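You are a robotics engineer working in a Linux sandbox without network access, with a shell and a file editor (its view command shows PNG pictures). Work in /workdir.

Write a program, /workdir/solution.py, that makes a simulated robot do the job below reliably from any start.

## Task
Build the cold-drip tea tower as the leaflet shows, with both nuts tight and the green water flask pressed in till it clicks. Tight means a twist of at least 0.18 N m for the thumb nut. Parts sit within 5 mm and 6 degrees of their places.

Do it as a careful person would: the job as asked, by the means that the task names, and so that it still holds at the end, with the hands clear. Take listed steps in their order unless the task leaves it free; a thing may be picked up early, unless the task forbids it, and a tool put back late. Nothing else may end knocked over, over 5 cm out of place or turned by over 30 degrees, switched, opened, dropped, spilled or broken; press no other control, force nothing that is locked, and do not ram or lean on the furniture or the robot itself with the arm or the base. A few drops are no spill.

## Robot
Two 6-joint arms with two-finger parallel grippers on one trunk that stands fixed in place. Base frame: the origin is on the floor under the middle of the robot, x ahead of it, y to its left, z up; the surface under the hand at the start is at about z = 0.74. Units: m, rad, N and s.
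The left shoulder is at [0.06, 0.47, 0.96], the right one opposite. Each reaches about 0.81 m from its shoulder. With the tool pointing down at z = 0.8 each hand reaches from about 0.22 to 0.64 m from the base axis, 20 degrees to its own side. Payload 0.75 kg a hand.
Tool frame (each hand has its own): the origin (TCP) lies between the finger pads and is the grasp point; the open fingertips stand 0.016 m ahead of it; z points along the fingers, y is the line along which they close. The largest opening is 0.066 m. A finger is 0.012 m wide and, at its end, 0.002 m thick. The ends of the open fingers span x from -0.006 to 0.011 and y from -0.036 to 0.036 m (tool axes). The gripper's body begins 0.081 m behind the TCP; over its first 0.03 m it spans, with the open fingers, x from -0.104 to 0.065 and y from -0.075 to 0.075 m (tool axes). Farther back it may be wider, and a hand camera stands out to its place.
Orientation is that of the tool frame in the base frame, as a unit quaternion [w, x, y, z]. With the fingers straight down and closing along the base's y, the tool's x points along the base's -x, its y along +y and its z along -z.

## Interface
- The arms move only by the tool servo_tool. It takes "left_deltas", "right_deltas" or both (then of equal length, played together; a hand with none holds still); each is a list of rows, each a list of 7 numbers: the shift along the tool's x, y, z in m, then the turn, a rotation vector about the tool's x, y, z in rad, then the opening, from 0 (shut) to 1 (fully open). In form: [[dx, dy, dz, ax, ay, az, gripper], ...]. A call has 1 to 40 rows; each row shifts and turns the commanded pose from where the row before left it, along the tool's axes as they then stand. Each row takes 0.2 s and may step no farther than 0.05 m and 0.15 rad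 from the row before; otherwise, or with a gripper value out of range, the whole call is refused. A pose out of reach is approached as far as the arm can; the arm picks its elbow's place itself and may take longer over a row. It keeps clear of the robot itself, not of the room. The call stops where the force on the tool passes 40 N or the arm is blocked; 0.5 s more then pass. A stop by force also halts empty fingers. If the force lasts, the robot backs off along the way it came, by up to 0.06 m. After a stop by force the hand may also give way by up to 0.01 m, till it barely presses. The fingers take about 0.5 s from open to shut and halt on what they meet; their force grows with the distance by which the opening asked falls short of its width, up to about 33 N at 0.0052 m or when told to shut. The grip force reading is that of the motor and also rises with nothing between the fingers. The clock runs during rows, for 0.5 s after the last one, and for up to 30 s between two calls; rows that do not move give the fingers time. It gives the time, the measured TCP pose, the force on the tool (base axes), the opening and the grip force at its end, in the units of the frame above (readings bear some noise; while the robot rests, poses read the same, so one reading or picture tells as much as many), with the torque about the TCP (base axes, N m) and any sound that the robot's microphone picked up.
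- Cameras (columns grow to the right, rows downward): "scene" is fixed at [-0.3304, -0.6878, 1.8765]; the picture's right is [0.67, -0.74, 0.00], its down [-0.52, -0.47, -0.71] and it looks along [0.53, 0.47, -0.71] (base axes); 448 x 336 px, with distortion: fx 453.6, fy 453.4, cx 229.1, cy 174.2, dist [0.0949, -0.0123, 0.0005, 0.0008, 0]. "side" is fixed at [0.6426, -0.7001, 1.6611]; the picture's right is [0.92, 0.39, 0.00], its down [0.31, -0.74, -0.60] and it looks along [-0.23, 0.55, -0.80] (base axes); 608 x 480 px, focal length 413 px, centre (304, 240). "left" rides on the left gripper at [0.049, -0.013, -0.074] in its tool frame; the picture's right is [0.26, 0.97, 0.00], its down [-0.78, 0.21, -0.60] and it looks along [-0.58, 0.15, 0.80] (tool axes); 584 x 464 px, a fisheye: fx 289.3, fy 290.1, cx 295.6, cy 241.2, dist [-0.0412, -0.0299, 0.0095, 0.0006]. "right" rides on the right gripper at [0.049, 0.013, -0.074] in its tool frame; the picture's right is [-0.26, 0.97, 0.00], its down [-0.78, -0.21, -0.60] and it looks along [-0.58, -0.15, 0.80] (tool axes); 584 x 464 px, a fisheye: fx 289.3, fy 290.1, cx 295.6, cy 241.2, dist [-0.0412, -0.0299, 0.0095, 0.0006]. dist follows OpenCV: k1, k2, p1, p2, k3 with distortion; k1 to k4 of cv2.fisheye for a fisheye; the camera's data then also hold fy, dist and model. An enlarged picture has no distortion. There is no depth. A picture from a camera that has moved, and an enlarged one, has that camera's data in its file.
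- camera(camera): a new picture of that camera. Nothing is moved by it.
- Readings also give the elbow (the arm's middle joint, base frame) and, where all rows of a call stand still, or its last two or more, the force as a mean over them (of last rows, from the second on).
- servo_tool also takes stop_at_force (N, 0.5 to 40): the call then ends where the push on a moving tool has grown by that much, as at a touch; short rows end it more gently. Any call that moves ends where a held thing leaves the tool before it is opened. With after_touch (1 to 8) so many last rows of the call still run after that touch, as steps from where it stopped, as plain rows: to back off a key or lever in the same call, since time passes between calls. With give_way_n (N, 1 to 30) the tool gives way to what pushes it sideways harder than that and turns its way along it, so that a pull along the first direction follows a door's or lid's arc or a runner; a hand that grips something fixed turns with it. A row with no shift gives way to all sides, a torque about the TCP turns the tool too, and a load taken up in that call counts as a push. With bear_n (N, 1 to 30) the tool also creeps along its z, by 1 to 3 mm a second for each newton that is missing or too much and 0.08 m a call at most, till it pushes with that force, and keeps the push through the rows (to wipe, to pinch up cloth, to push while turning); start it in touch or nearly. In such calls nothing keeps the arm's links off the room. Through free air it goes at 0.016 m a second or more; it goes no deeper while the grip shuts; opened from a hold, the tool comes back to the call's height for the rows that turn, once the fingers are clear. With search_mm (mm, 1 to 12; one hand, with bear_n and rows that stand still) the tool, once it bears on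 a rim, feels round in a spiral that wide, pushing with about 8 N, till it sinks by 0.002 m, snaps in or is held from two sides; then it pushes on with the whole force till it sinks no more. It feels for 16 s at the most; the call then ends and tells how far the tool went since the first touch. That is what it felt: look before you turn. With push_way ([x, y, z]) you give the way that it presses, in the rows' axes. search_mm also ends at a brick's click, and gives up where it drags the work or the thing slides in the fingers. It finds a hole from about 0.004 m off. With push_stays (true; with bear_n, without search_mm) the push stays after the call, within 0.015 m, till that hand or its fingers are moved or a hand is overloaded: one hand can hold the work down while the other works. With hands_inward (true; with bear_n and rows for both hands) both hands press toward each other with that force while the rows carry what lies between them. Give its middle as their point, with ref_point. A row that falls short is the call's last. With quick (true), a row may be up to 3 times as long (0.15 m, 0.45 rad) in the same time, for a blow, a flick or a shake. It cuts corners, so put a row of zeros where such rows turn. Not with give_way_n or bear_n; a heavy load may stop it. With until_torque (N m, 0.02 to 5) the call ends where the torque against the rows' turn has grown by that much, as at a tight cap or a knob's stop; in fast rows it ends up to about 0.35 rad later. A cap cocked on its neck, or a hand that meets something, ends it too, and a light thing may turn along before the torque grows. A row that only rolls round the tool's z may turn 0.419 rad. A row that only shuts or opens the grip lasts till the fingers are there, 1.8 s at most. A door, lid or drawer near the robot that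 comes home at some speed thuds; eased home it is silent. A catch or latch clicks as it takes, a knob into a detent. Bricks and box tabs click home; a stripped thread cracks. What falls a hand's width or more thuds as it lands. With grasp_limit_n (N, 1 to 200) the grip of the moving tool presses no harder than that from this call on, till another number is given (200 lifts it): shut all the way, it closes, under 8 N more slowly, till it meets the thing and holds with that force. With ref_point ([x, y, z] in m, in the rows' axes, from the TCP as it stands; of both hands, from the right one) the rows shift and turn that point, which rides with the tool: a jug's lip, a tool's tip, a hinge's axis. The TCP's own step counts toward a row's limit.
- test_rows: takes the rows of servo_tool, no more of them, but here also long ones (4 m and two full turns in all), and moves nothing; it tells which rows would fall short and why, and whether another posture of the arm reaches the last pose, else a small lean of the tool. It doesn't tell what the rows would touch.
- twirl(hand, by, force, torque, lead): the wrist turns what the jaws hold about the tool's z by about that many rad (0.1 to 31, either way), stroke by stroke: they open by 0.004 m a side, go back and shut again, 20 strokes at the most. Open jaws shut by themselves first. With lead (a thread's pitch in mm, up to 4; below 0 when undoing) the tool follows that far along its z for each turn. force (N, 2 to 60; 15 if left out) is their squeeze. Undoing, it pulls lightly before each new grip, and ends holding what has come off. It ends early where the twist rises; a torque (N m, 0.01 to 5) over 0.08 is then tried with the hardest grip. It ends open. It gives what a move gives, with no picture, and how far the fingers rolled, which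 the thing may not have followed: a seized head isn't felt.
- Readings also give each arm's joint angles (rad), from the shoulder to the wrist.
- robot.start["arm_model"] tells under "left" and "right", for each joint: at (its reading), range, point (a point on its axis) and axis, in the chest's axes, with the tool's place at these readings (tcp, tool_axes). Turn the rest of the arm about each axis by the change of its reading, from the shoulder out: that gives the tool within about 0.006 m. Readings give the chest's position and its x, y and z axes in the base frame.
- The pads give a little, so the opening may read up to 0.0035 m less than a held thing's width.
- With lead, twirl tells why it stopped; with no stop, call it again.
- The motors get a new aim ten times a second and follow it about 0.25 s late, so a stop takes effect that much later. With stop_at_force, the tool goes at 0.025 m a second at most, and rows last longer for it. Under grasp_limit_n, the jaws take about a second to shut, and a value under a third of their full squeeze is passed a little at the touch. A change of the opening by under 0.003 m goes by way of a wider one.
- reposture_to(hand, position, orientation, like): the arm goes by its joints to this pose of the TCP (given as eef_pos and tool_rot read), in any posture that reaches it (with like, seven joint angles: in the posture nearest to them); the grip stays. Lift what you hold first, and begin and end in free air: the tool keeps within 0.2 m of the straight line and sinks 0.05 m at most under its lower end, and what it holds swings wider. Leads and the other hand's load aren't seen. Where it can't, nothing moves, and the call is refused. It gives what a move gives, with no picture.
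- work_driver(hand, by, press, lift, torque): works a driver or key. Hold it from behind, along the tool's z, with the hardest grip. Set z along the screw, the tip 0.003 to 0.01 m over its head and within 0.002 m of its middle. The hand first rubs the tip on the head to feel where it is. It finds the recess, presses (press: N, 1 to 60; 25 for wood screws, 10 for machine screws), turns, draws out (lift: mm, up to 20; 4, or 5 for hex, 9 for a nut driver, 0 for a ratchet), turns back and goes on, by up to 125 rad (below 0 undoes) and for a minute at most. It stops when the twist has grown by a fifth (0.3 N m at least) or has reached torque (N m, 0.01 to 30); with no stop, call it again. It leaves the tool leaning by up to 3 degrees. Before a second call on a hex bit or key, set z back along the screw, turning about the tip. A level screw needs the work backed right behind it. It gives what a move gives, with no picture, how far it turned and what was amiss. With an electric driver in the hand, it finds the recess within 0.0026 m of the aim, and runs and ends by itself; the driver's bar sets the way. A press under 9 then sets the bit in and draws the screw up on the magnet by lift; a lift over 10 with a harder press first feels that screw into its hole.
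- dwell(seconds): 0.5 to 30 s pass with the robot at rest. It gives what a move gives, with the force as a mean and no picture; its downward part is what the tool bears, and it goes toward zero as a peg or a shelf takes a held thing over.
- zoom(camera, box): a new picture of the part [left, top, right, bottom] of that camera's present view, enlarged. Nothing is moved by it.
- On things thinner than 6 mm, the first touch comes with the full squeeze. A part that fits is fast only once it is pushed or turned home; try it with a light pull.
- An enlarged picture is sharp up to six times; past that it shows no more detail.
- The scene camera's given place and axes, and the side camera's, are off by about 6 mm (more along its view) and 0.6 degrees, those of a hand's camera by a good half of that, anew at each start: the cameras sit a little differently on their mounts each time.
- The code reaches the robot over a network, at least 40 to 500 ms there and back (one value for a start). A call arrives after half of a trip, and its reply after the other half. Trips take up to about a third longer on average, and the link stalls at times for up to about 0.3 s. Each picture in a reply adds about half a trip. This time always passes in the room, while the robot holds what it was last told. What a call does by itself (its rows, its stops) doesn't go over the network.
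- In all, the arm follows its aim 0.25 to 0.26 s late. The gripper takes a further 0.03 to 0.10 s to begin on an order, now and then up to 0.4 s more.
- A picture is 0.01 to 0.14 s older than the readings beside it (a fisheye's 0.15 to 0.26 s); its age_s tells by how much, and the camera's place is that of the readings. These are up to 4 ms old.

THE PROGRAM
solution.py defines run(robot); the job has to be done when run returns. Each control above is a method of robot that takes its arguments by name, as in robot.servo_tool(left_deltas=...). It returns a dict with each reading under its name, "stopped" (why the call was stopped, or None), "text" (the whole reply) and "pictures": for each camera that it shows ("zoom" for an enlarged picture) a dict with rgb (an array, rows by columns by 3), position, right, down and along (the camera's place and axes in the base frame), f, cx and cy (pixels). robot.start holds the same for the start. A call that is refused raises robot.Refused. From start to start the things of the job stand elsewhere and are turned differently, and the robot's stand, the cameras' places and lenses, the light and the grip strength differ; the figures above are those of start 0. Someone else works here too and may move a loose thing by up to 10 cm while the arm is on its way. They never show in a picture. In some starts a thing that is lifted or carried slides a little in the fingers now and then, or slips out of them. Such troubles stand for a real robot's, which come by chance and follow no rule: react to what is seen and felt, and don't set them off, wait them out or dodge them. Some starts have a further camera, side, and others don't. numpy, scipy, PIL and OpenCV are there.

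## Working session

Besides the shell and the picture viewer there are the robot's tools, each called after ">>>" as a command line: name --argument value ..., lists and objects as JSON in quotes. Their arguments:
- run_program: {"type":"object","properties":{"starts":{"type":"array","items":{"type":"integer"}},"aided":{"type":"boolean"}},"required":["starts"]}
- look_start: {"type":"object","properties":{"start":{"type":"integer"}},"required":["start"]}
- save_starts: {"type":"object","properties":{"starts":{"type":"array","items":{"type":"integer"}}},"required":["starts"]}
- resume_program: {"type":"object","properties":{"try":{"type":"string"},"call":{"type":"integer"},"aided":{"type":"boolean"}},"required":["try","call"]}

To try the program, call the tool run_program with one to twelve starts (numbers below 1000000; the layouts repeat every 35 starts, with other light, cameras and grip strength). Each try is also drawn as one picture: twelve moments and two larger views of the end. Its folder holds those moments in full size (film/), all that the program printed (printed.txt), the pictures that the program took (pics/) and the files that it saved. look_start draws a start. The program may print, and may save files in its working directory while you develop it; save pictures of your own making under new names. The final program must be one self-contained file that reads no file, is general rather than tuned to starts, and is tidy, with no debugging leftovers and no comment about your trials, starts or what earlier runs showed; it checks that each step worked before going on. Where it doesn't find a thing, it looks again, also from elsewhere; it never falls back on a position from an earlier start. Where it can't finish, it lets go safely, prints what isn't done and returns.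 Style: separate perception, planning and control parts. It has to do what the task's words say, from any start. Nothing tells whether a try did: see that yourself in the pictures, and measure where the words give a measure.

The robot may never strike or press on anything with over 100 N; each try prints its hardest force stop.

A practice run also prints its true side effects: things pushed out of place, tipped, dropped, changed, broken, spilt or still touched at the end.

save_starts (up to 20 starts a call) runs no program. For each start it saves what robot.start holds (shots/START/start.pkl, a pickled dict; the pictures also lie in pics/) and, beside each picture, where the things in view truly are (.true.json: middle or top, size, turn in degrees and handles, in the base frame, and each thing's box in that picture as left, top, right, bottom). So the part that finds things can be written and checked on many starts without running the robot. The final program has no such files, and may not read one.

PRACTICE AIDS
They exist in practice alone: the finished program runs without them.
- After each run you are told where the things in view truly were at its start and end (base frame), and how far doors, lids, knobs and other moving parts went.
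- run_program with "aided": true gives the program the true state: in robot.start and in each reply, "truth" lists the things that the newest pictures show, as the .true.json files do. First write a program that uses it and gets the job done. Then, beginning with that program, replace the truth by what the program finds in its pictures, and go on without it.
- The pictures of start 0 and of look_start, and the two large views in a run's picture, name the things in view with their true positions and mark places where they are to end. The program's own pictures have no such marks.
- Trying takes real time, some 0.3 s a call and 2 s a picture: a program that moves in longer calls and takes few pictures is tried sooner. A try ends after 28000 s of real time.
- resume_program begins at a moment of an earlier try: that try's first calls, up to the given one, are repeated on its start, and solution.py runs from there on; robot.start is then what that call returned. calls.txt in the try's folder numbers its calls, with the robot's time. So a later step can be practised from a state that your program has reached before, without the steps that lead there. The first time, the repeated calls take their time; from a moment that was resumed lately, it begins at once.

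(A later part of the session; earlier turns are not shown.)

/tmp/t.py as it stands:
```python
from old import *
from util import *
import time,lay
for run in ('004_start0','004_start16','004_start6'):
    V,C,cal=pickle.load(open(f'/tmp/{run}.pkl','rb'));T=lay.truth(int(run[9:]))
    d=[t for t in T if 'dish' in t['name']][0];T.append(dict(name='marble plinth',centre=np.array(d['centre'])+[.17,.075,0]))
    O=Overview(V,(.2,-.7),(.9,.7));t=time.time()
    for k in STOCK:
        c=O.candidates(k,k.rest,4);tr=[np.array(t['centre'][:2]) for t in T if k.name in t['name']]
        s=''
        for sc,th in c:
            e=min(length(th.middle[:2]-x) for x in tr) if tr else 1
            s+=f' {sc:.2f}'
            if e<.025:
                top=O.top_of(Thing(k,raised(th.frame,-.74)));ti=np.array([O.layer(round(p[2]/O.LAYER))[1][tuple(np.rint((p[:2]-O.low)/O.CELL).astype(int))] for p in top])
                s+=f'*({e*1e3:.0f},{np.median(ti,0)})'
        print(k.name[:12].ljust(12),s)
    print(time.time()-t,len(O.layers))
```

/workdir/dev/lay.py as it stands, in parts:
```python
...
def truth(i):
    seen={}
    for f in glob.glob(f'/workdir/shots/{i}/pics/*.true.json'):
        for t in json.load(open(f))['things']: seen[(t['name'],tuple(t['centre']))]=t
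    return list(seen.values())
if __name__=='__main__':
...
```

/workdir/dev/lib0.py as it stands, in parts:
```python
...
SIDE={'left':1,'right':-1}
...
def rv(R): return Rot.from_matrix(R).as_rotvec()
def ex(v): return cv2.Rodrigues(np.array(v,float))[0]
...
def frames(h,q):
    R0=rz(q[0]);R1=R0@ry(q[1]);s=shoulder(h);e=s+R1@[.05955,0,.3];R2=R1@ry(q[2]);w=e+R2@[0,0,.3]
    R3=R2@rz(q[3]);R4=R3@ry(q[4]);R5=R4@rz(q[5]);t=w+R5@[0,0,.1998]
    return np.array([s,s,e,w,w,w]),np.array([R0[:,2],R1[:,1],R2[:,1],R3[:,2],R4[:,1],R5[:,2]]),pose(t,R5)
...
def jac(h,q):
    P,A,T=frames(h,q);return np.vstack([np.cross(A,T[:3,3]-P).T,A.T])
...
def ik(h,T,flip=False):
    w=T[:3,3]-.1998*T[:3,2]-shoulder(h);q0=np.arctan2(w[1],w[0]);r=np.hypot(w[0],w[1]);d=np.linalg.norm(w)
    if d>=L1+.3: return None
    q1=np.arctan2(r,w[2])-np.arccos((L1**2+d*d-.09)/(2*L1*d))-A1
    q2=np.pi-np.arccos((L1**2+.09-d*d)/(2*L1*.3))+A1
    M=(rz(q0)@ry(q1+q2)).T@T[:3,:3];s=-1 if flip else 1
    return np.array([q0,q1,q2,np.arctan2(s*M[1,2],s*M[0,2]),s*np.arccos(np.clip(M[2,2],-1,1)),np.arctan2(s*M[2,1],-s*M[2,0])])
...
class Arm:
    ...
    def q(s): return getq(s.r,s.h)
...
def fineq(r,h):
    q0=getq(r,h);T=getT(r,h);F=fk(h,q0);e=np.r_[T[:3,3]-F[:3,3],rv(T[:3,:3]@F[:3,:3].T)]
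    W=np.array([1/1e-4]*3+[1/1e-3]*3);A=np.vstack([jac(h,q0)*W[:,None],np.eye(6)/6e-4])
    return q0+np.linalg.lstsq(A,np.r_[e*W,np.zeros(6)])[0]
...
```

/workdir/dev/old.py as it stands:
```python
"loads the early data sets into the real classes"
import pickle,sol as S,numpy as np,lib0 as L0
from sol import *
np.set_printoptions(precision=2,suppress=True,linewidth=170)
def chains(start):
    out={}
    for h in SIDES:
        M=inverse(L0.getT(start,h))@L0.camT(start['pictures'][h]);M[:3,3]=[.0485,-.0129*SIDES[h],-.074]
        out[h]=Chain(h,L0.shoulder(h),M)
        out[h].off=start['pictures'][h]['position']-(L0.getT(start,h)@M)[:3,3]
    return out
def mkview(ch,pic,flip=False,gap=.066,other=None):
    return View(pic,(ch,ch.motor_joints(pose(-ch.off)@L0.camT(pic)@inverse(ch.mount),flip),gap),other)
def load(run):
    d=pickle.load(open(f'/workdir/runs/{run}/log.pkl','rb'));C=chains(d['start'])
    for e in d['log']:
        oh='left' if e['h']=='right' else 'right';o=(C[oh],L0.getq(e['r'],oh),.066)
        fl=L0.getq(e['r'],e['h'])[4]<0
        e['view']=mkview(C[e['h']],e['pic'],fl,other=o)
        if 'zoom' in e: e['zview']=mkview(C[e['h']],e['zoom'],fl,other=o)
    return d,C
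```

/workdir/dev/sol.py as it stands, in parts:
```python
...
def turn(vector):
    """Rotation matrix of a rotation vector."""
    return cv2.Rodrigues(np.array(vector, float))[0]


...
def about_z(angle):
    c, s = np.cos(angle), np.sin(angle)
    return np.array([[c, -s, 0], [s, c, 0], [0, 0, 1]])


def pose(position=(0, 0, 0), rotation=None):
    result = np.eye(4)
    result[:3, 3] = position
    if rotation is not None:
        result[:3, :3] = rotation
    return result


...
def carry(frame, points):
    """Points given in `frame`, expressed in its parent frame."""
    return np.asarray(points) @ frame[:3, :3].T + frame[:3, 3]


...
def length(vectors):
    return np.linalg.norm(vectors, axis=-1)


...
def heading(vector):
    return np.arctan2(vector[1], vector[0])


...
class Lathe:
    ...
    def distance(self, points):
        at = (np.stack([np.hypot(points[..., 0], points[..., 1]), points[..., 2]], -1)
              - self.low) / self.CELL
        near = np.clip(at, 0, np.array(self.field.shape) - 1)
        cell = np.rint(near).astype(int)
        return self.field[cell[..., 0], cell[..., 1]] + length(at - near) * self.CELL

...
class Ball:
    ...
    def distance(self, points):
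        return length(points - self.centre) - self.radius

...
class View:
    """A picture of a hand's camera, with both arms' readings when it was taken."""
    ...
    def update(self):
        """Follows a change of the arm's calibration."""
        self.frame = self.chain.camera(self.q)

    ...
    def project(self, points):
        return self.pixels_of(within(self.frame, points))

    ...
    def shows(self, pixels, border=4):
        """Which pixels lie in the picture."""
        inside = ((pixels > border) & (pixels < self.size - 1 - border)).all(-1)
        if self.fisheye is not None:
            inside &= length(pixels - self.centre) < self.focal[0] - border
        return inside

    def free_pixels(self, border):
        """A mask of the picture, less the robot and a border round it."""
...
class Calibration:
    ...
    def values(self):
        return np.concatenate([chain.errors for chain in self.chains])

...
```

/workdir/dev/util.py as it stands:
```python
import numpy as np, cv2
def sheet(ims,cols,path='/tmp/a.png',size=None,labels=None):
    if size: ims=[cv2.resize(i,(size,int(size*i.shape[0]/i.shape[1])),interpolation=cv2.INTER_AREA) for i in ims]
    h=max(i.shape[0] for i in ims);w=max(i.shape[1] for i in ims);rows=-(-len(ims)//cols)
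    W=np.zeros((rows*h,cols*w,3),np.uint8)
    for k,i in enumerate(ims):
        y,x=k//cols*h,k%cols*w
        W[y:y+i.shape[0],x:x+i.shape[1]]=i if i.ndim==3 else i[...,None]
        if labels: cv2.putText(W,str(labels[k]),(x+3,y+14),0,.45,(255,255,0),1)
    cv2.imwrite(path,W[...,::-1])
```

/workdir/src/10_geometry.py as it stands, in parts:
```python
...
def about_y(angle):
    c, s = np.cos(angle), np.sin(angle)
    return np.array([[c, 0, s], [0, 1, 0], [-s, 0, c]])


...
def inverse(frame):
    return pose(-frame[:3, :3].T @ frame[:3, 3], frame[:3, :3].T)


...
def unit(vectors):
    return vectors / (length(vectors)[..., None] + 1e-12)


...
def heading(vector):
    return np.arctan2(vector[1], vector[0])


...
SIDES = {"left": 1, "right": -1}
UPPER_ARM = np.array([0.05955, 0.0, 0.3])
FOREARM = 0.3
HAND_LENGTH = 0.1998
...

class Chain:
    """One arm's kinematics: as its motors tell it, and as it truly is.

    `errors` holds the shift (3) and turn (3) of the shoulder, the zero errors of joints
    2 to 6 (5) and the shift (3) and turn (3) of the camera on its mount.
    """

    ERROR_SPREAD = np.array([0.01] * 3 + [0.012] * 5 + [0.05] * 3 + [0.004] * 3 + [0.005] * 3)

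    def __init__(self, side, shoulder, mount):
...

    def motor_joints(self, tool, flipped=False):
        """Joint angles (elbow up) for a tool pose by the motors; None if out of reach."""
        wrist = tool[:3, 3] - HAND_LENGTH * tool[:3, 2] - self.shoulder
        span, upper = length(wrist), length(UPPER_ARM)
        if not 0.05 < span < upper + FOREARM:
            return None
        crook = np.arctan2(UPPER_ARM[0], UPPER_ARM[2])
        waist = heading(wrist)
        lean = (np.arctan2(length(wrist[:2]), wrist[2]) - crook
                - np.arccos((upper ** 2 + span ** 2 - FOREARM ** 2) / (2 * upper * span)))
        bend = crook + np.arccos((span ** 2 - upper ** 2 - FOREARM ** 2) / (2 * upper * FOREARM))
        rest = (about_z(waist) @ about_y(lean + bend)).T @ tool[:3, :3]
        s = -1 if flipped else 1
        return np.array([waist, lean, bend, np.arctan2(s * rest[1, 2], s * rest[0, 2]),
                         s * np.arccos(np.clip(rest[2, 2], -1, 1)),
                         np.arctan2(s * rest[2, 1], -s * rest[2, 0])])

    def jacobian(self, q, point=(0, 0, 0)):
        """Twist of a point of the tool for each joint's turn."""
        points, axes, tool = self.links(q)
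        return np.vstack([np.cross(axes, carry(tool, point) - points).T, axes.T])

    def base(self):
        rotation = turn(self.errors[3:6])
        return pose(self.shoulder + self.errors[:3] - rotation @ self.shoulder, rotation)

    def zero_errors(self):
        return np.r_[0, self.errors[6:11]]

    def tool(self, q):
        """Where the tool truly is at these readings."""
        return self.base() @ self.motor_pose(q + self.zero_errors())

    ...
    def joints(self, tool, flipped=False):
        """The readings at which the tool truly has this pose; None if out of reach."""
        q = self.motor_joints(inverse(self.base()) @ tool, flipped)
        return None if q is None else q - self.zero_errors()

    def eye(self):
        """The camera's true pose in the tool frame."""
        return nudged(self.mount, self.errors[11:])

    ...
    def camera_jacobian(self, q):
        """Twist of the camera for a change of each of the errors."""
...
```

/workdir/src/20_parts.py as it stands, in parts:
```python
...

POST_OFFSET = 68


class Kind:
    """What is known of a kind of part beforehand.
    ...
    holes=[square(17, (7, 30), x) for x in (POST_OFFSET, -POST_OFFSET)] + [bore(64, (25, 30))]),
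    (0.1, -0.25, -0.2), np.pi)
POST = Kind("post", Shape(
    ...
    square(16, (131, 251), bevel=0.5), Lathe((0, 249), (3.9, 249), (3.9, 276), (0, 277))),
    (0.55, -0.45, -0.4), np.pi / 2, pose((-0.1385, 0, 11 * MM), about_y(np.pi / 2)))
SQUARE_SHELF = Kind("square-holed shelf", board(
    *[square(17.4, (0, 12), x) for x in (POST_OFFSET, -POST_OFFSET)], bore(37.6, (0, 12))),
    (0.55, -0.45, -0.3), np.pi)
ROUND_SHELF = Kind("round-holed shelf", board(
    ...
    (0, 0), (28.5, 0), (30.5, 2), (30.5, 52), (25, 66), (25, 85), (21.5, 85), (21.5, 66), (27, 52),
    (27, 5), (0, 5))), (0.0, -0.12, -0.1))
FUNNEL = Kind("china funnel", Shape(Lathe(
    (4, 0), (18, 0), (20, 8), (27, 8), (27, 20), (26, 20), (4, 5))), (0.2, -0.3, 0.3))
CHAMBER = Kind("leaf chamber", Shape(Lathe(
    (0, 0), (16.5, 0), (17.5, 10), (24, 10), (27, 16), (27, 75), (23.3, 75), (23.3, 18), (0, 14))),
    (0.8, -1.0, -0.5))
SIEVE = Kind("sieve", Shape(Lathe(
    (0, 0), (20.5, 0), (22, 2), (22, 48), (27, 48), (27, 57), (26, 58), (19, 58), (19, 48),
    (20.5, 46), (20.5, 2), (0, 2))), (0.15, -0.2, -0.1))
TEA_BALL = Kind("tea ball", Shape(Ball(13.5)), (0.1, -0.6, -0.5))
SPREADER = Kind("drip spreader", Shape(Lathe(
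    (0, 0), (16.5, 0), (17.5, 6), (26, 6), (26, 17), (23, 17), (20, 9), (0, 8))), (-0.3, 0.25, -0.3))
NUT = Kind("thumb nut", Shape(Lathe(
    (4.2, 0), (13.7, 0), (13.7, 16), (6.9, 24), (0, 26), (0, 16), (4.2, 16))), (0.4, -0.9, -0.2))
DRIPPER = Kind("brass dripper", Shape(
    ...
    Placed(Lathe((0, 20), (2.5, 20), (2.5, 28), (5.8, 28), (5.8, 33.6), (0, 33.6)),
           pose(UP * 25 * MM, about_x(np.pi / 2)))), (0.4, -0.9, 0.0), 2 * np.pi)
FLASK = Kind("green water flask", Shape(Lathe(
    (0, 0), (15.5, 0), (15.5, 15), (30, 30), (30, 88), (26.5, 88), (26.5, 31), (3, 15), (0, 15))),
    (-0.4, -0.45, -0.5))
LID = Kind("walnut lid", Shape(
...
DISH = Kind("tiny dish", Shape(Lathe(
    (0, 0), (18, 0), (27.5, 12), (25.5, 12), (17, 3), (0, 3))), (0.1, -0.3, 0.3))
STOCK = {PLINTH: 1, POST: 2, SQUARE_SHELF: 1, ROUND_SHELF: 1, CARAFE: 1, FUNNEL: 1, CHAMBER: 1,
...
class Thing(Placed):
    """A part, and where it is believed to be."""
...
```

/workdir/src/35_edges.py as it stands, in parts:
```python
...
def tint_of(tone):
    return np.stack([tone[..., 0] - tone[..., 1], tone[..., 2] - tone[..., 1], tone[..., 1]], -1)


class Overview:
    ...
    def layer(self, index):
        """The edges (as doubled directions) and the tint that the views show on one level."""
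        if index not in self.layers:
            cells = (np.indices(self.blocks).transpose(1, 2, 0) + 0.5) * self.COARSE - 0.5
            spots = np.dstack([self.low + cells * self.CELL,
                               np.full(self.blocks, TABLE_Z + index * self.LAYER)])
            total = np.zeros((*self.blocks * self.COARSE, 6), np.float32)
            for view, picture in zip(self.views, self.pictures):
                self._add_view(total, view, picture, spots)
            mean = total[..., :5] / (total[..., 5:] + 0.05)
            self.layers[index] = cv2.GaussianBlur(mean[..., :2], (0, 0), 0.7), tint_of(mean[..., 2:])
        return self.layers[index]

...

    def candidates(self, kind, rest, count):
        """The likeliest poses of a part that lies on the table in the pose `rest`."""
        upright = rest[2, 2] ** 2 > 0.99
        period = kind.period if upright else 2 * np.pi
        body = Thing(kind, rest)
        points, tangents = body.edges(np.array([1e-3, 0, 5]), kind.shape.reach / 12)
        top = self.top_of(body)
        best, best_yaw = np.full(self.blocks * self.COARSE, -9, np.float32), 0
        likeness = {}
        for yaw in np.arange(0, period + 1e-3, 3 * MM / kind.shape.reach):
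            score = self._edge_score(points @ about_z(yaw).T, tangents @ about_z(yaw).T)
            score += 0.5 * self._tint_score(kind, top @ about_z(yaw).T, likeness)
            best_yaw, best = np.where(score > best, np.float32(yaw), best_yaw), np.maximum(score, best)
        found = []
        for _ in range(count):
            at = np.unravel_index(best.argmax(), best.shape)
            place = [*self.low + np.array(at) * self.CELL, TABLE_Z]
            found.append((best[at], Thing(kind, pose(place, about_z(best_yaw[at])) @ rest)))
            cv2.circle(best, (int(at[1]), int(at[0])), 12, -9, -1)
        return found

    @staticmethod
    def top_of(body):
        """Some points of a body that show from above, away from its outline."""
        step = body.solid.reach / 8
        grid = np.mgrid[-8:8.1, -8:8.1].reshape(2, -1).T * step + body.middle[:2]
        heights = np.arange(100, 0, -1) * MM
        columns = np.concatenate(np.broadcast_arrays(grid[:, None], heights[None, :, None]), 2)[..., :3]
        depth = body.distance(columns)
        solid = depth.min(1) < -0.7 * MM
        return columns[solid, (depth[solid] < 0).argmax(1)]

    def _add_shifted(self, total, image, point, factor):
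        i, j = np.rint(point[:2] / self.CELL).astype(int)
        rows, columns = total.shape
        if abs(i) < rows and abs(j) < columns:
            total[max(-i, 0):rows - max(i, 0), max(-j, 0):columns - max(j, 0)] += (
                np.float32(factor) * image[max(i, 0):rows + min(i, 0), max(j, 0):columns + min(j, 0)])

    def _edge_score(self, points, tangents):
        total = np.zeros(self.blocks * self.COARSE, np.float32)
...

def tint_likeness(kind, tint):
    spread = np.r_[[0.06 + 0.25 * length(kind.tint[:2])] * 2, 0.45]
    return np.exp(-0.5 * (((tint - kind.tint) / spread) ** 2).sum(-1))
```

```bash
cd /workdir && python - <<'E'
s=open('/workdir/src/35_edges.py').read()
a=s.index('    def candidates');b=s.index('def tint_likeness')
s=s[:a]+'''    def candidates(self, kind, rest, count):
        """The likeliest places of a part that lies on the table as `rest` has it, with scores.

        A guess is a cell and a turn. Coarse guesses are sifted by tint; fine ones round
        the best of them are then judged by edges too.
        """
        period = kind.period if abs(rest[2, 2]) > 0.99 else 2 * np.pi
        yaws = np.linspace(0, period, int(period * kind.shape.reach / (3 * MM)) + 1, endpoint=False)
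        body, shape = Thing(kind, rest), (*self.blocks * self.COARSE, len(yaws))
        top = self._top_of(body)
        likeness = {index: tint_likeness(kind, self.layer(index)[1]) for index in set(self._levels(top))}
        near = cv2.dilate(np.float32(sum(likeness.values())), np.ones((25, 25)))[::3, ::3]
        cells = np.argwhere(near >= np.quantile(near, 1 - min(1, 4e5 / len(yaws) / near.size))) * 3
        guesses = np.vstack([np.c_[cells, np.full(len(cells), k)] for k in range(0, len(yaws), 3)])
        guesses = guesses[np.argsort(-self._tint_score(guesses, yaws, top, likeness))[:4000]]
        around = np.argwhere(np.ones((3, 3, min(3, len(yaws))))) - 1
        guesses = (guesses[:, None] + around).reshape(-1, 3) % shape
        score = (self._edge_score(guesses, yaws, body)
                 * (0.15 + self._tint_score(guesses, yaws, top, likeness)))
        found = []
        for _ in range(count):
            best = guesses[score.argmax()]
            place = pose([*self.low + best[:2] * self.CELL, TABLE_Z], about_z(yaws[best[2]]))
            found.append((score.max(), Thing(kind, place @ rest)))
            score[length(guesses[:, :2] - best[:2]) * self.CELL < 24 * MM] = -1
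        return found

    @staticmethod
    def _top_of(body):
        """Some points of a body that show from above."""
        skin = carry(body.frame, body.solid.skin)
        low, high = skin.min(0), skin.max(0)
        columns = np.mgrid[low[0]:high[0]:11j, low[1]:high[1]:9j, high[2]:0:-MM]
        columns = columns.reshape(3, 99, -1).transpose(1, 2, 0)
        depth = body.distance(columns)
        solid = depth.min(1) < -0.7 * MM
        return columns[solid, (depth[solid] < 0).argmax(1)]

    def _levels(self, points):
        return np.rint(points[:, 2] / self.LAYER).astype(int)

    def _cells(self, guesses, yaws, point):
        """Flat indices of the cells on which each guess puts a point of the part."""
        turned, width = complex(*point[:2]) * np.exp(1j * yaws) / self.CELL, self.blocks[1] * self.COARSE
        shifts = (np.rint(turned.real) * width + np.rint(turned.imag)).astype(int)
        return guesses[:, 0] * width + guesses[:, 1] + shifts[guesses[:, 2]]

    def _tint_score(self, guesses, yaws, points, likeness):
        return sum(likeness[level].take(self._cells(guesses, yaws, point), mode="clip")
                   for point, level in zip(points, self._levels(points))) / len(points)

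    def _edge_score(self, guesses, yaws, body):
        points, tangents = body.edges(np.array([1e-3, 0, 5]), max(body.solid.reach / 14, 3 * MM))
        flat = np.abs(tangents[:, 2]) < 0.5
        total = 0
        for point, tangent, level in zip(points[flat], tangents[flat], self._levels(points[flat])):
            edges = self.layer(level)[0].take(self._cells(guesses, yaws, point), mode="clip")
            total -= (edges * np.exp(-2j * (heading(tangent) + yaws))[guesses[:, 2]]).real
        return total / flat.sum()


'''+s[b:]
s=s.replace('''            self.layers[index] = cv2.GaussianBlur(mean[..., :2], (0, 0), 0.7), tint_of(mean[..., 2:])
''','''            edges = cv2.GaussianBlur(mean[..., :2], (0, 0), 0.7).view(np.complex64)
            self.layers[index] = edges, tint_of(mean[..., 2:])
''')
s=s.replace("spread = np.r_[[0.06 + 0.25 * length(kind.tint[:2])] * 2, 0.45]","spread = np.r_[0.04 + 0.25 * np.abs(kind.tint[:2]) + 0.05 * length(kind.tint[:2]), 0.35]")
open('/workdir/src/35_edges.py','w').write(s)
s=open('/workdir/src/20_parts.py').read()
for a,b in {"(0.1, -0.25, -0.2)":"(-0.04, -0.17, -0.05)","(0.55, -0.45, -0.4)":"WOOD","(0.55, -0.45, -0.3)":"WOOD","(0.0, -0.12, -0.1)":"(-0.04, -0.06, -0.15)","(0.2, -0.3, 0.3)":"(0.11, -0.15, 0.25)","(0.8, -1.0, -0.5)":"(0.43, -0.63, -0.4)","(0.15, -0.2, -0.1)":"(0.08, -0.12, -0.05)","(0.1, -0.6, -0.5)":"(0.03, -0.46, -0.25)","(-0.3, 0.25, -0.3)":"(-0.15, 0.2, -0.1)","(0.4, -0.9, -0.2)":"BRASS","(0.4, -0.9, 0.0)":"BRASS","(-0.4, -0.45, -0.5)":"(-0.39, -0.4, -0.25)","(0.1, -0.3, 0.3)":"(0.05, -0.17, 0.35)"}.items():
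    assert a in s,a;s=s.replace(a,b)
s=s.replace("POST_OFFSET = 68\n","POST_OFFSET = 68\nWOOD = (0.33, -0.3, -0.3)\nBRASS = (0.22, -0.65, -0.25)\n")
open('/workdir/src/20_parts.py','w').write(s)
s=open('/workdir/dev/lay.py').read()
s=s.replace("    return list(seen.values())","""    T=list(seen.values())
    if not any('plinth' in t['name'] for t in T):
        d=[t for t in T if 'dish' in t['name']][0];T.append(dict(name='marble plinth',centre=list(np.array(d['centre'])+[.17,.075,.009]),yaw=-90,size=[.19,.11,.03]))
    if not any('dish' in t['name'] for t in T):
        d=[t for t in T if 'plinth' in t['name']][0];T.append(dict(name='tiny dish',centre=list(np.array(d['centre'])-[.17,.075,.009]),yaw=-90,size=[.056,.053,.012]))
    return T""")
open('/workdir/dev/lay.py','w').write(s)
E
sed -i '/d=\[t for/d; s/O.top_of/O._top_of/; s/k.rest,4/k.rest,3/' /tmp/t.py; ./p /tmp/t.py
```

```text
marble plint  0.36*(1,[-0.05 -0.17 -0.03]) 0.13 0.13*(24,[-0.05 -0.17 -0.05])
post          0.52*(2,[ 0.33 -0.29 -0.3 ]) 0.48*(2,[ 0.31 -0.28 -0.34]) 0.42*(25,[ 0.33 -0.29 -0.31])
square-holed  0.39*(2,[ 0.28 -0.2  -0.24]) 0.30 0.18
round-holed   0.42*(4,[ 0.37 -0.37 -0.41]) 0.26 0.20
glass carafe  0.38*(1,[-0.03 -0.06 -0.17]) 0.07 0.07
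china funnel  0.48*(2,[ 0.11 -0.14  0.22]) 0.22 0.13
leaf chamber  0.37*(1,[ 0.44 -0.68 -0.44]) 0.06 0.05
sieve         0.36*(0,[ 0.08 -0.12 -0.1 ]) 0.12 0.08
tea ball      0.51*(2,[ 0.03 -0.46 -0.25]) 0.12 0.10
drip spreade  0.36*(1,[-0.14  0.19 -0.11]) 0.08 0.03
thumb nut     0.34*(2,[ 0.21 -0.63 -0.38]) 0.29*(2,[ 0.25 -0.68 -0.53]) 0.18
brass drippe  0.36*(7,[ 0.21 -0.68 -0.17]) 0.07 0.06
green water   0.45*(2,[-0.39 -0.4  -0.4 ]) 0.06 0.04*(25,[-0.39 -0.39 -0.29])
walnut lid    0.53*(2,[ 0.32 -0.31 -0.3 ]) 0.20 0.15
tiny dish     0.41*(2,[ 0.05 -0.17  0.34]) 0.22 0.07
18.028194189071655 20
marble plint  0.36*(6,[-0.05 -0.17  0.01]) 0.15 0.14*(19,[-0.04 -0.17 -0.07])
post          0.53*(6,[ 0.33 -0.3  -0.3 ]) 0.51*(5,[ 0.32 -0.28 -0.32]) 0.43*(22,[ 0.33 -0.29 -0.3 ])
square-holed  0.33*(7,[ 0.27 -0.19 -0.22]) 0.25 0.16
round-holed   0.32*(7,[ 0.36 -0.37 -0.43]) 0.24 0.16
glass carafe  0.30*(7,[-0.05 -0.06 -0.17]) 0.07 0.06
china funnel  0.51*(4,[ 0.09 -0.14  0.25]) 0.23 0.12
leaf chamber  0.33*(5,[ 0.52 -0.75 -0.61]) 0.09 0.06
sieve         0.33*(5,[ 0.07 -0.11 -0.12]) 0.11 0.07
tea ball      0.50*(6,[ 0.03 -0.42 -0.26]) 0.14 0.12
drip spreade  0.32*(8,[-0.23  0.24 -0.21]) 0.03 0.03
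thumb nut     0.34*(5,[ 0.19 -0.58 -0.32]) 0.29*(5,[ 0.2  -0.55 -0.25]) 0.20
brass drippe  0.36*(3,[ 0.19 -0.59 -0.13]) 0.04 0.03*(21,[ 0.03 -0.05 -0.33])
green water   0.43*(9,[-0.36 -0.4  -0.33]) 0.07*(25,[-0.09 -0.09 -0.41]) 0.05
walnut lid    0.57*(8,[ 0.31 -0.3  -0.33]) 0.18 0.16
tiny dish     0.32*(6,[ 0.07 -0.11  0.28]) 0.26 0.08
13.918556213378906 20
marble plint  0.35*(11,[-0.04 -0.15  0.06]) 0.15 0.14
post          0.52*(14,[ 0.3  -0.26 -0.28]) 0.43 0.42
square-holed  0.38*(11,[ 0.28 -0.2  -0.21]) 0.14 0.14
round-holed   0.31 0.15*(19,[ 0.2  -0.26 -0.15]) 0.15
glass carafe  0.32*(16,[-0.05 -0.06 -0.16]) 0.06 0.05
china funnel  0.43*(16,[ 0.1  -0.15  0.3 ]) 0.26 0.10
leaf chamber  0.34*(15,[ 0.53 -0.71 -0.62]) 0.06 0.05
sieve         0.31*(12,[ 0.05 -0.07  0.  ]) 0.11 0.09
tea ball      0.49*(10,[ 0.03 -0.44 -0.15]) 0.12 0.09
drip spreade  0.26*(9,[-0.25  0.26 -0.2 ]) 0.04 0.03
thumb nut     0.37*(10,[ 0.21 -0.61 -0.31]) 0.36*(8,[ 0.2  -0.59 -0.3 ]) 0.16
brass drippe  0.33*(13,[ 0.24 -0.75 -0.04]) 0.05 0.05
green water   0.37*(9,[-0.41 -0.42 -0.36]) 0.05 0.03
walnut lid    0.44*(8,[ 0.32 -0.32 -0.39]) 0.19 0.17
tiny dish     0.38*(9,[ 0.06 -0.13  0.35]) 0.24 0.06
14.720611810684204 20
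```

```bash
cd /workdir && python - <<'E'
s=open('/workdir/src/35_edges.py').read()
a=s.index('        near = cv2.dilate');b=s.index('        found = []\n        for _ in range(count)')
s=s[:a]+'''        near = cv2.blur(np.float32(np.max(list(likeness.values()), 0)), (35, 35))[::3, ::3]
        cells = np.argwhere(near >= min(0.06 + kind.shape.reach, near.max())) * 3
        guesses = np.vstack([np.c_[cells, np.full(len(cells), k)] for k in range(0, len(yaws), 2)])
        guesses = guesses[np.argsort(-self._tint_score(guesses, yaws, top[::4], likeness))[:80000]]

        def judged(guesses):
            return (self._edge_score(guesses, yaws, body)
                    * (0.15 + self._tint_score(guesses, yaws, top, likeness)))

        guesses = guesses[np.argsort(-judged(guesses))[:2000]]
        around = np.argwhere(np.ones((3, 3, min(3, len(yaws))))) - 1
        guesses = (guesses[:, None] + around).reshape(-1, 3) % shape
        score = judged(guesses)
'''+s[b:]
s=s.replace('''A guess is a cell and a turn. Coarse guesses are sifted by tint; fine ones round
        the best of them are then judged by edges too.''','''A guess is a cell and a turn. Coarse guesses are sifted by tint, then by edges too;
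        the best of them are refined.''')
open('/workdir/src/35_edges.py','w').write(s)
E
./p /tmp/t.py | grep -E "post|holed|^[0-9]" | cut -c1-100
cat > /tmp/t2.py <<'E'
from lib0 import *
np.set_printoptions(precision=1)
for run in ('004_start0','004_start16','004_start6'):
  d=pickle.load(open(f'/workdir/runs/{run}/log.pkl','rb'))
  for h in SIDE:
    L=[e for e in d['log'] if e['h']==h];q=np.array([fineq(e['r'],h) for e in L]);c=np.array([ik(h,e['cmd']) for e in L])
    pre=[]
    for a,b in zip(L,L[1:]):
        A,B=a['cmd'],b['cmd'];pre.append(ik(h,pose(B[:3,3]*.88+A[:3,3]*.12,B[:3,:3]@ex(rv(B[:3,:3].T@A[:3,:3])*.12))))
    v=c[1:]-pre;q=q[1:];e=(q-c[1:])*1e3;L=L[1:]
    tau=np.array([jac(h,x).T@np.r_[l['r'][h+'_mean force'],l['r'][h+'_moment']] for x,l in zip(q,L)])
    s=''
    for j in range(6):
        F=[]
        for x in q:
            P,A,T=frames(h,x);pts={1:[P[2],P[3]],2:[P[3]]}.get(j,[])+([T[:3,3]] if 0<j<5 else [])
            F.append([-np.cross(A[j],p-P[j])[2] for p in pts])
        ok=(np.abs(v[:,j])>.012)&(np.abs(e).max(1)<90);X=np.c_[-np.sign(v[:,j]),F][ok];w=np.linalg.lstsq(X,e[ok,j])[0]
        X2=np.c_[e[:,j]*1e-3,F];k=np.linalg.lstsq(X2[ok],tau[ok,j])[0]
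        s+=f' |{w} ±{np.std(X@w-e[ok,j]):.1f} k{k[0]:.0f} t{np.abs(tau[ok,j]).mean():.2f}'
    print(run[9:],h[0],s)
E
./p /tmp/t2.py
```

```text
post          0.52*(2,[ 0.33 -0.29 -0.3 ]) 0.48*(2,[ 0.31 -0.28 -0.34]) 0.42*(25,[ 0.33 -0.29 -0.31]
square-holed  0.39*(2,[ 0.28 -0.2  -0.24]) 0.30 0.18
round-holed   0.42*(4,[ 0.37 -0.37 -0.41]) 0.26 0.20
15.873600959777832 20
post          0.53*(6,[ 0.33 -0.3  -0.3 ]) 0.51*(5,[ 0.32 -0.28 -0.32]) 0.44
square-holed  0.33*(7,[ 0.27 -0.19 -0.22]) 0.25 0.16
round-holed   0.32*(7,[ 0.36 -0.37 -0.43]) 0.24 0.16
15.078599452972412 20
post          0.52*(13,[ 0.31 -0.28 -0.23]) 0.52*(14,[ 0.3  -0.26 -0.28]) 0.42
square-holed  0.38*(11,[ 0.28 -0.2  -0.21]) 0.19 0.14
round-holed   0.31 0.28*(9,[ 0.2  -0.24 -0.14]) 0.15
19.244419813156128 20
0 l  |[1.8] ±2.7 k-2 t0.17 |[ 14.8  68.1 -38.   23.5] ±4.5 k3 t0.20 |[ 5.  -0.9 -0.1] ±7.5 k53 t0.91 |[  2.9 -10.6] ±8.9 k-1 t0.06 |[ 3.  27.9] ±6.0 k6 t0.57 |[3.3] ±7.8 k-0 t0.02Traceback (most recent call last):
  File "/tmp/t2.py", line 11, in <module>
    tau=np.array([jac(h,x).T@np.r_[l['r'][h+'_mean force'],l['r'][h+'_moment']] for x,l in zip(q,L)])
                                   ~~~~~~^^^^^^^^^^^^^^^^^
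KeyError: 'right_mean force'
```

```bash
cd /workdir && cat > /tmp/t2.py <<'E'
from lib0 import *
np.set_printoptions(precision=2)
d=pickle.load(open(f'/workdir/runs/004_start0/log.pkl','rb'))
for e in d['log'][1:8]+d['log'][40:46]:
    h=e['h'];r=e['r'];q=fineq(r,h);J=jac(h,q)
    print(h[0],((ik(h,e['cmd'])-q)*1e3).round(0),r[h+'_force'],r.get(h+'_mean force'),r[h+'_moment'],J.T@np.r_[r[h+'_force'],r[h+'_moment']])
print(r['text'])
E
./p /tmp/t2.py; sed -n 1,32p runs/008_start6/out.txt
```

```text
l [ 1. 10.  0.  7. -3. -4.] [-4.3, 1.8, -0.7] [-3.45, 1.56, -0.83] [-0.01, -0.05, 0.0] [ 0.17  0.41  1.42  0.01  0.89 -0.  ]
l [  4. -19.   5.  -2.   4.   8.] [3.2, -1.6, -1.2] [3.47, -1.07, -0.94] [0.06, -0.12, 0.05] [-0.05  0.4  -0.73 -0.06 -0.45  0.05]
l [ 3. 10. -9.  8.  2.  2.] [-2.8, 0.0, -0.3] [-3.23, 0.07, 0.45] [0.11, -0.04, 0.07] [-0.46  0.2   0.87  0.35  0.26  0.03]
l [ -5. -15. -12.   4.   4.  -3.] [-0.2, 0.8, -2.5] [0.28, -0.13, -1.6] [-0.03, -0.09, 0.01] [0.34 1.03 0.93 0.26 0.17 0.01]
l [ -5.  15. -13.  -2.   9.  -4.] [-2.5, 3.2, 0.5] [-2.11, 2.71, -0.43] [-0.11, -0.03, -0.09] [ 0.36 -0.26  0.93 -0.1   0.51  0.  ]
l [-1. 12. -5.  4.  2.  1.] [-4.3, 0.9, -0.8] [-3.41, 1.02, -0.55] [-0.03, -0.11, 0.03] [-0.15  0.35  1.51 -0.03  0.77 -0.02]
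l [ -2.   8.  -5. -22.  -7.  13.] [-2.2, 3.8, -0.4] [-2.15, 2.79, 0.18] [0.08, 0.05, -0.03] [0.04 0.06 1.16 0.09 0.59 0.  ]
r [  5. -12. -11. -14.   4.   8.] [0.2, 1.3, -2.6] [0.69, 0.17, -2.81] [0.05, -0.11, 0.01] [ 0.34  0.63  0.38  0.16 -0.21 -0.02]
r [-0. 12.  0. -6. -9. 10.] [-1.7, -4.0, -1.5] [-1.29, -3.15, -1.22] [0.08, -0.01, 0.03] [-0.33  0.23  1.23  0.16  0.73  0.03]
r [ 2. 11.  9. -7.  2.  6.] [-0.1, 1.1, 1.1] [-0.07, 0.05, 0.81] [0.04, -0.09, 0.01] [ 0.39 -0.59 -0.6   0.14 -0.23 -0.01]
r [  2. -20.  -2. -12.  -3.   6.] [3.8, 1.5, -0.8] [3.48, 1.5, -0.17] [-0.03, 0.07, 0.03] [-0.28  0.47 -0.79  0.03 -0.66  0.  ]
r [ 6. 12. -5. -7.  0.  4.] [-3.4, -3.9, -2.0] [-2.81, -2.09, -1.03] [0.06, -0.06, 0.0] [-0.26  0.6   1.76 -0.14  0.99 -0.  ]
r [  4.  -5.   4. -12.   5.   6.] [2.4, 1.9, 0.6] [1.86, 2.17, 0.61] [0.04, 0.03, 0.08] [ 0.21  0.3  -0.57 -0.23 -0.58 -0.01]
time: 149.1
left_eef_pos: [0.4099, 0.4693, 1.0525]
left_tool_rot: [0.005, 0.003, 1.0, -0.001]
left_force: [-0.1, 0.2, -0.4]
left_mean force: [-0.68, -0.28, -0.2]
left_moment: [-0.03, 0.0, 0.01]
left_finger_gap: 0.0661
left_grasp_force: 0.0
left_joint angles: [0.002, -0.038, 0.0, 1.642, 0.002, 1.529, -0.005]
left_elbow: [0.1062, 0.4689, 1.2615]
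right_eef_pos: [0.3598, -0.2877, 1.1392]
right_tool_rot: [0.534, 0.251, 0.807, 0.012]
right_force: [2.4, 1.9, 0.6]
right_mean force: [1.86, 2.17, 0.61]
right_moment: [0.04, 0.03, 0.08]
right_finger_gap: 0.0662
right_grasp_force: 0.1
right_joint angles: [1.072, -0.305, 0.0, 2.007, -1.145, 1.316, 1.92]
right_elbow: [0.0434, -0.4951, 1.2654]
right joints allow a turn about the tool's z of: [1.047, -4.887]
chest position: [-0.0001, 0.0, 0.96]
chest axes: [[1.0, 0.0, 0.0], [0.0, 1.0, 0.0], [0.0, 0.0, 1.0]]
[0.758, 0.344, 1.637, -0.223, 0.477, 0.321]
rep [-2.1  5.4 12.1  1.5  8.6  3.1]
rep [-2.6 42.3 13.9  1.1 -4.2  2.4]
rep [-2.3 41.9 17.  -0.5 -6.1  4.1]
rep [-2.1  3.  -1.8  7.2  9.9 -4.8]
rz [0. 0. 0. 0. 0. 3.] [-1.9  5.3  0.3  3.5  6.3 -2.4] [ 3.3 -1.2  2.3] [ 2.  12.9  2.1]
rz [0. 0. 0. 0. 0. 6.] [-1.7  5.4  1.2  3.5  5.6 -2.4] [ 3.5 -1.1  2.5] [ 2.  12.9  2.1]
rz [0. 0. 0. 0. 0. 9.] [-1.6  5.5  1.4  3.5  5.6 -2.4] [ 3.7 -1.   2.6] [ 2.  12.9  2.1]
rz [ 0.  0.  0.  0.  0. 12.] [-1.6  6.1  1.9  1.5  5.5  9.7] [ 4.1 -1.2  2.9] [ 3.7 12.  12.3]
rz [ 0.  0.  0.  0.  0. 15.] [-1.5  6.4  2.6 -2.2  5.4 11.2] [ 4.4 -1.5  3.1] [ 6.6 13.3  9.2]
rz [ 0.  0.  0.  0.  0. 18.] [-1.4  6.7  3.2 10.5  4.6  5.8] [ 5.  -0.3  3.2] [-0.2 14.9 16.4]
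rz [ 0.  0.  0.  0.  0. 21.] [-1.6  6.8  3.5 12.3  4.4  5.5] [ 5.3 -0.3  3.4] [-1.9 14.3 17. ]
rz [ 0.  0.  0.  0.  0. 24.] [-1.4  7.6  4.8  1.7  0.6 23.8] [ 5.1 -0.8  3.9] [ 2.1 12.2 26.4]
rz [ 0.  0.  0.  0.  0. 27.] [-1.2  7.8  4.9  1.6  0.9 23.5] [ 5.3 -0.8  4. ] [ 0.9 14.2 24.8]
rz [ 0.  0.  0.  0.  0. 30.] [-1.2  7.9  5.3  1.6  0.9 23.5] [ 5.6 -0.8  4.1] [ 0.9 14.2 24.8]
rz [ 0.  0.  0.  0.  0. 33.] [-1.2  8.1  5.5  1.4 -1.  23.5] [ 5.4 -0.7  4.2] [ 1.4 12.4 24.6]
rz [ 0.  0.  0.  0.  0. 36.] [-1.5  7.9  6.4  5.4  0.7 28.6] [ 6.1 -0.6  4.3] [ 1.6 15.9 33.9]
rx [ 1.4  0.3 -0.6 -7.8  1.6 44. ] [-1.4  8.8  5.   3.5  2.7 28.5] [ 6.2 -0.9  4.3] [ 0.7 15.5 31.6]
rx [  2.7   0.6  -1.1 -15.6   3.2  51.8] [-1.3  8.9  4.8  3.5  2.6 28.5] [ 6.1 -0.8  4.4] [ 0.7 15.5 31.6]
rx [  4.1   1.   -1.7 -23.3   4.8  59.7] [  0.9   8.7   5.3 -13.5   6.3  51.5] [ 6.6 -1.3  4.1] [ 9.1 17.6 37.9]
rx [  5.4   1.3  -2.3 -30.9   6.4  67.5] [  2.2   9.5   4.8 -29.8   7.8  63.5] [ 6.5 -2.1  4.5] [17.2 15.6 34.3]
rx [  6.8   1.7  -2.8 -38.5   8.1  75.2] [  3.7   9.7   4.8 -34.8   8.   66.6] [ 6.5 -1.8  4.5] [18.3 16.4 31.9]
rx [  8.2   2.   -3.4 -46.    9.8  82.9] [  3.8   9.9   4.8 -34.7   7.9  66.6] [ 6.5 -1.7  4.6] [18.3 16.4 31.9]
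rx [  9.5   2.4  -4.  -53.5  11.6  90.5] [  4.   10.    4.8 -34.7   7.9  66.6] [ 6.6 -1.5  4.7] [18.3 16.4 31.9]
rx [ 10.9   2.8  -4.6 -60.9  13.4  98. ] [  6.4   9.7   3.1 -49.   18.3  87.1] [ 7.3 -2.1  4.1] [25.5 20.5 36.6]
rx [ 12.2   3.2  -5.2 -68.3  15.2 105.5] [  6.9  10.1   1.9 -50.6  18.9  87.5] [ 7.  -2.   4.1] [25.5 20.5 36.6]
rx [ 13.6   3.6  -5.8 -75.6  17.  113. ] [ 10.8  10.8   1.3 -69.5  19.5 103.7] [ 6.5 -1.6  4.2] [31.8 18.  33.7]
rx [ 14.9   4.   -6.5 -82.9  18.8 120.4] [ 11.   10.9   1.  -69.4  19.4 103.8] [ 6.4 -1.4  4.2] [31.8 18.  33.7]
rx [ 16.3   4.4  -7.1 -90.   20.7 127.7] [ 11.1  11.5   0.1 -69.7  19.8 103.4] [ 6.3 -1.4  4.3] [31.2 18.2 31.9]
y [ 17.2   4.6  -7.5 -91.1  21.1 129.2] [ 11.1  11.7  -0.3 -69.7  19.9 103.4] [ 6.2 -1.4  4.2] [31.2 18.2 31.9]
y [ 18.1   4.9  -8.  -92.1  21.5 130.8] [ 12.   11.9  -0.6 -73.3  19.8 108.5] [ 6.  -1.1  4.2] [31.8 18.  33.7]
y [ 19.    5.2  -8.4 -93.   21.9 132.3] [ 13.8  12.   -0.4 -74.6  19.7 110.6] [ 6.2 -0.3  4.2] [32.4 16.2 33.5]
```

```bash
cd /workdir && python - <<'E'
s=open('/workdir/src/10_geometry.py').read()
a=s.index('    def motor_joints');b=s.index('    def jacobian')
s=s[:a]+'''    def motor_joints(self, tool, flipped=False):
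        """Joint angles (elbow up) for tool poses by the motors; NaN where out of reach."""
        wrist = tool[..., :3, 3] - HAND_LENGTH * tool[..., :3, 2] - self.shoulder
        span, upper = length(wrist), length(UPPER_ARM)
        span = np.where((0.05 < span) & (span < upper + FOREARM), span, np.nan)
        crook = np.arctan2(UPPER_ARM[0], UPPER_ARM[2])
        waist = heading(wrist)
        lean = (np.arctan2(length(wrist[..., :2]), wrist[..., 2]) - crook
                - np.arccos((upper ** 2 + span ** 2 - FOREARM ** 2) / (2 * upper * span)))
        bend = crook + np.arccos((span ** 2 - upper ** 2 - FOREARM ** 2) / (2 * upper * FOREARM))
        level = (tool[..., 0, :3] + 1j * tool[..., 1, :3]) * np.exp(-1j * waist)[..., None]
        plane = (level.real + 1j * tool[..., 2, :3]) * np.exp(1j * (lean + bend))[..., None]
        s = -1 if flipped else 1
        return np.stack([waist, lean, bend, np.arctan2(s * level.imag[..., 2], s * plane.real[..., 2]),
                         s * np.arccos(np.clip(plane.imag[..., 2], -1, 1)),
                         np.arctan2(s * plane.imag[..., 1], -s * plane.imag[..., 0])], -1)

'''+s[b:]
s=s.replace('''        """The readings at which the tool truly has this pose; None if out of reach."""
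        q = self.motor_joints(inverse(self.base()) @ tool, flipped)
        return None if q is None else q - self.zero_errors()
''','''        """The readings at which the tool truly has these poses; NaN where out of reach."""
        return self.motor_joints(inverse(self.base()) @ tool, flipped) - self.zero_errors()
''')
s=s.replace("return np.arctan2(vector[1], vector[0])","return np.arctan2(vector[..., 1], vector[..., 0])")
s=s.replace('''class Chain:
''','''def aimed(azimuth, tilt, roll=0.0):
    """The tool's axes when it points down and then tilts toward an azimuth."""
    return about_z(azimuth) @ about_y(np.pi - tilt) @ about_z(roll)


class Chain:
''')
open('/workdir/src/10_geometry.py','w').write(s)
E
cat > /tmp/t.py <<'E'
from old import *
import lay
rng=np.random.default_rng(0)
C=chains(pickle.load(open('/workdir/shots/0/start.pkl','rb')));pic=pickle.load(open('/workdir/shots/0/start.pkl','rb'))['pictures']
LM=[]
for r in ('004_start0','004_start16','004_start6'):
    V,_,cal=pickle.load(open(f'/tmp/{r}.pkl','rb'));L=cal.landmarks;L=L[(L[:,0]>.2)&(L[:,0]<1)&(abs(L[:,1])<.6)&(L[:,2]>.72)];LM.append(L[rng.choice(len(L),70)])
    H=L[L[:,2]>.8];print(r,len(L),np.percentile(H,[0,1,5,95,99,100],axis=0).T)
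del V
for i in range(0,20,3):
    s=pickle.load(open(f'/workdir/shots/{i}/start.pkl','rb'));print(s['left_eef_pos'],s['right_eef_pos'],s['left_tool_rot'])
home=np.array([0,-.3,1.6,0,1.5,0])
W={h:View(pic[h],(C[h],home,.066),(C['left' if h=='right' else 'right'],home)) for h in C};F={h:W[h].free_pixels(12) for h in C}
grid=np.mgrid[.24:.8:.04,-.64:.6:.04,.76:1].reshape(3,-1).T;grid=grid[~((grid[:,0]>.69)&(grid[:,1]>0))]
def vis(h,P):
    px=np.clip(np.rint(W[h].project(P)),0,W[h].size-1).astype(int);return (F[h][px[:,1],px[:,0]]>0)&W[h].shows(W[h].project(P))
cands=[]
while len(cands)<900:
    p=np.round([rng.uniform(.3,.55),rng.uniform(.0,.55),rng.uniform(.94,1.15)],2);a=np.round([rng.uniform(-1.7,.9),rng.uniform(-.6,1.0),rng.uniform(-.9,.9)],1);out=[];cov=0;dirs=0
    for h,s in SIDES.items():
        q=C[h].joints(pose(p*[1,s,1],aimed(a[0]*s,a[1],a[2]*s)))
        if not(q[2]>.8 and .4<q[4]<2.05 and abs(q[3])<1.7 and abs(q[5])<2.4): break
        W[h].q=q;W[h].update();e=W[h].eye;sg=e-grid
        w=vis(h,grid)*np.clip(.3*sg[:,2]/length(sg)**2,0,1)**2;cov=cov+w
        J=C[h].camera_jacobian(q);I=np.zeros((17,17))
        for L in LM:
            k=vis(h,L);d=L[k]-e;u=unit(d);B=np.concatenate([-(np.eye(3)-u[:,:,None]*u[:,None])/length(d)[:,None,None],np.cross(np.eye(3),u[:,None])],2)@J
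            B=(B*np.minimum(1,.35/length(d))[:,None,None]).reshape(-1,17)/.006;I+=B.T@B*(k.sum()>10)
        out.append(I)
    else: cands.append((p,a,out,cov,q))
P0=np.diag(Chain.ERROR_SPREAD**-2)
def val(S):
    return sum(np.linalg.slogdet(P0+sum(cands[i][2][k] for i in S))[1] for k in (0,1))+40*np.log(.1+np.minimum(sum(np.minimum(cands[i][3],.6) for i in S),2.5)).mean()
S=list(range(12))
for it in range(3):
    for k in range(12): S[k]=max(range(len(cands)),key=lambda i:val(S[:k]+[i]+S[k+1:])-99*(i in S[:k]+S[k+1:]))
print(val(S),np.percentile(sum(cands[i][3] for i in S),[0,5,25,50]),np.percentile(sum(cands[i][3]>.1 for i in S),[0,5,25,50]))
cur=home;R=set(S)
while R:
    i=min(R,key=lambda i:length(cands[i][4]-cur));R.remove(i);cur=cands[i][4];print(tuple(map(float,[*cands[i][0],*cands[i][1]])),cur)
E
./p /tmp/t.py
```

```text
004_start0 509 [[0.71 0.72 0.72 0.81 0.83 0.84]
 [0.01 0.02 0.03 0.36 0.4  0.42]
 [0.8  0.8  0.81 0.97 0.99 1.  ]]
004_start16 653 [[ 0.72  0.73  0.73  0.83  0.83  0.84]
 [-0.08 -0.07 -0.06  0.26  0.31  0.33]
 [ 0.8   0.81  0.82  0.98  0.99  1.  ]]
004_start6 423 [[ 0.76  0.76  0.77  0.89  0.89  0.9 ]
 [-0.05 -0.04 -0.02  0.31  0.34  0.36]
 [ 0.8   0.8   0.82  0.98  0.99  1.  ]]
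[0.4021, 0.2218, 0.9974] [0.2759, -0.0897, 1.0551] [-0.005, 0.0, 1.0, 0.003]
[0.3374, 0.1089, 1.0434] [0.3141, -0.1634, 1.0632] [-0.003, 0.001, 1.0, 0.005]
[0.3498, 0.055, 1.0053] [0.3613, -0.2892, 0.988] [-0.004, 0.001, 1.0, 0.006]
[0.2622, 0.1249, 1.0814] [0.3223, -0.1466, 1.0224] [-0.003, 0.001, 1.0, 0.006]
[0.3438, 0.0849, 1.0136] [0.3816, -0.1708, 0.9889] [-0.004, 0.0, 1.0, 0.005]
[0.3465, 0.0738, 1.0285] [0.3115, -0.1683, 1.0512] [-0.004, 0.0, 1.0, 0.006]
[0.3165, 0.1592, 1.0552] [0.3711, -0.1932, 0.9914] [-0.004, 0.001, 1.0, 0.004]Traceback (most recent call last):
  File "/tmp/t.py", line 13, in <module>
    W={h:View(pic[h],(C[h],home,.066),(C['left' if h=='right' else 'right'],home)) for h in C};F={h:W[h].free_pixels(12) for h in C}
                                                                                                    ~~~~~~~~~~~~~~~~^^^^
  File "/workdir/dev/sol.py", line 666, in free_pixels
    for piece in self.robot_pieces():
                 ~~~~~~~~~~~~~~~~~^^
  File "/workdir/dev/sol.py", line 622, in robot_pieces
    return arm_pieces(self.chain, self.q, self.gap)[:4] + arm_pieces(*self.other)
                                                          ~~~~~~~~~~^^^^^^^^^^^^^
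TypeError: arm_pieces() missing 1 required positional argument: 'gap'
```

```bash
cd /workdir && sed -i "s/'right'\],home))/'right'],home,.066))/" /tmp/t.py && ./p /tmp/t.py | tail -13
```

```text
542.0943079649622 [0.35 0.67 1.63 2.41] [1. 2. 4. 5.]
(0.36, 0.4, 1.0, 0.2, -0.2, 0.6) [ 0.18 -0.03  1.82  0.07  1.54 -0.23]
(0.39, 0.13, 0.96, -1.6, -0.2, -0.8) [ 0.86  0.53  1.14 -0.13  1.61  0.06]
(0.54, 0.04, 0.97, -0.2, 0.6, 0.6) [ 0.83  0.76  0.81 -0.39  1.1   0.13]
(0.52, 0.35, 1.01, -0.3, -0.2, 0.5) [ 0.26  0.59  0.88 -0.01  1.87 -0.54]
(0.52, 0.49, 1.05, -1.3, -0.2, -0.1) [ 0.04  0.4   1.05 -0.19  1.74 -1.19]
(0.51, 0.5, 1.05, -0.7, -0.0, 0.8) [-0.07  0.32  1.17  0.    1.65 -1.57]
(0.52, 0.22, 0.96, -1.5, -0.1, 0.6) [ 0.53  0.68  0.88 -0.08  1.64 -1.57]
(0.48, 0.15, 0.97, -1.5, 0.9, 0.2) [ 0.38  0.38  1.61  1.02  0.97 -1.86]
(0.49, 0.47, 1.01, -0.6, 0.9, -0.7) [-0.29 -0.06  2.07  1.05  0.78 -0.84]
(0.46, 0.18, 0.99, 0.7, -0.6, 0.9) [0.42 0.67 0.91 0.55 1.81 0.28]
(0.46, 0.03, 1.0, -0.4, 0.7, -0.9) [ 0.95  0.45  1.29 -0.47  0.83  1.66]
(0.31, 0.21, 1.03, -0.4, 1.0, 0.5) [ 1.12 -0.38  2.38 -1.17  0.64  1.02]
```

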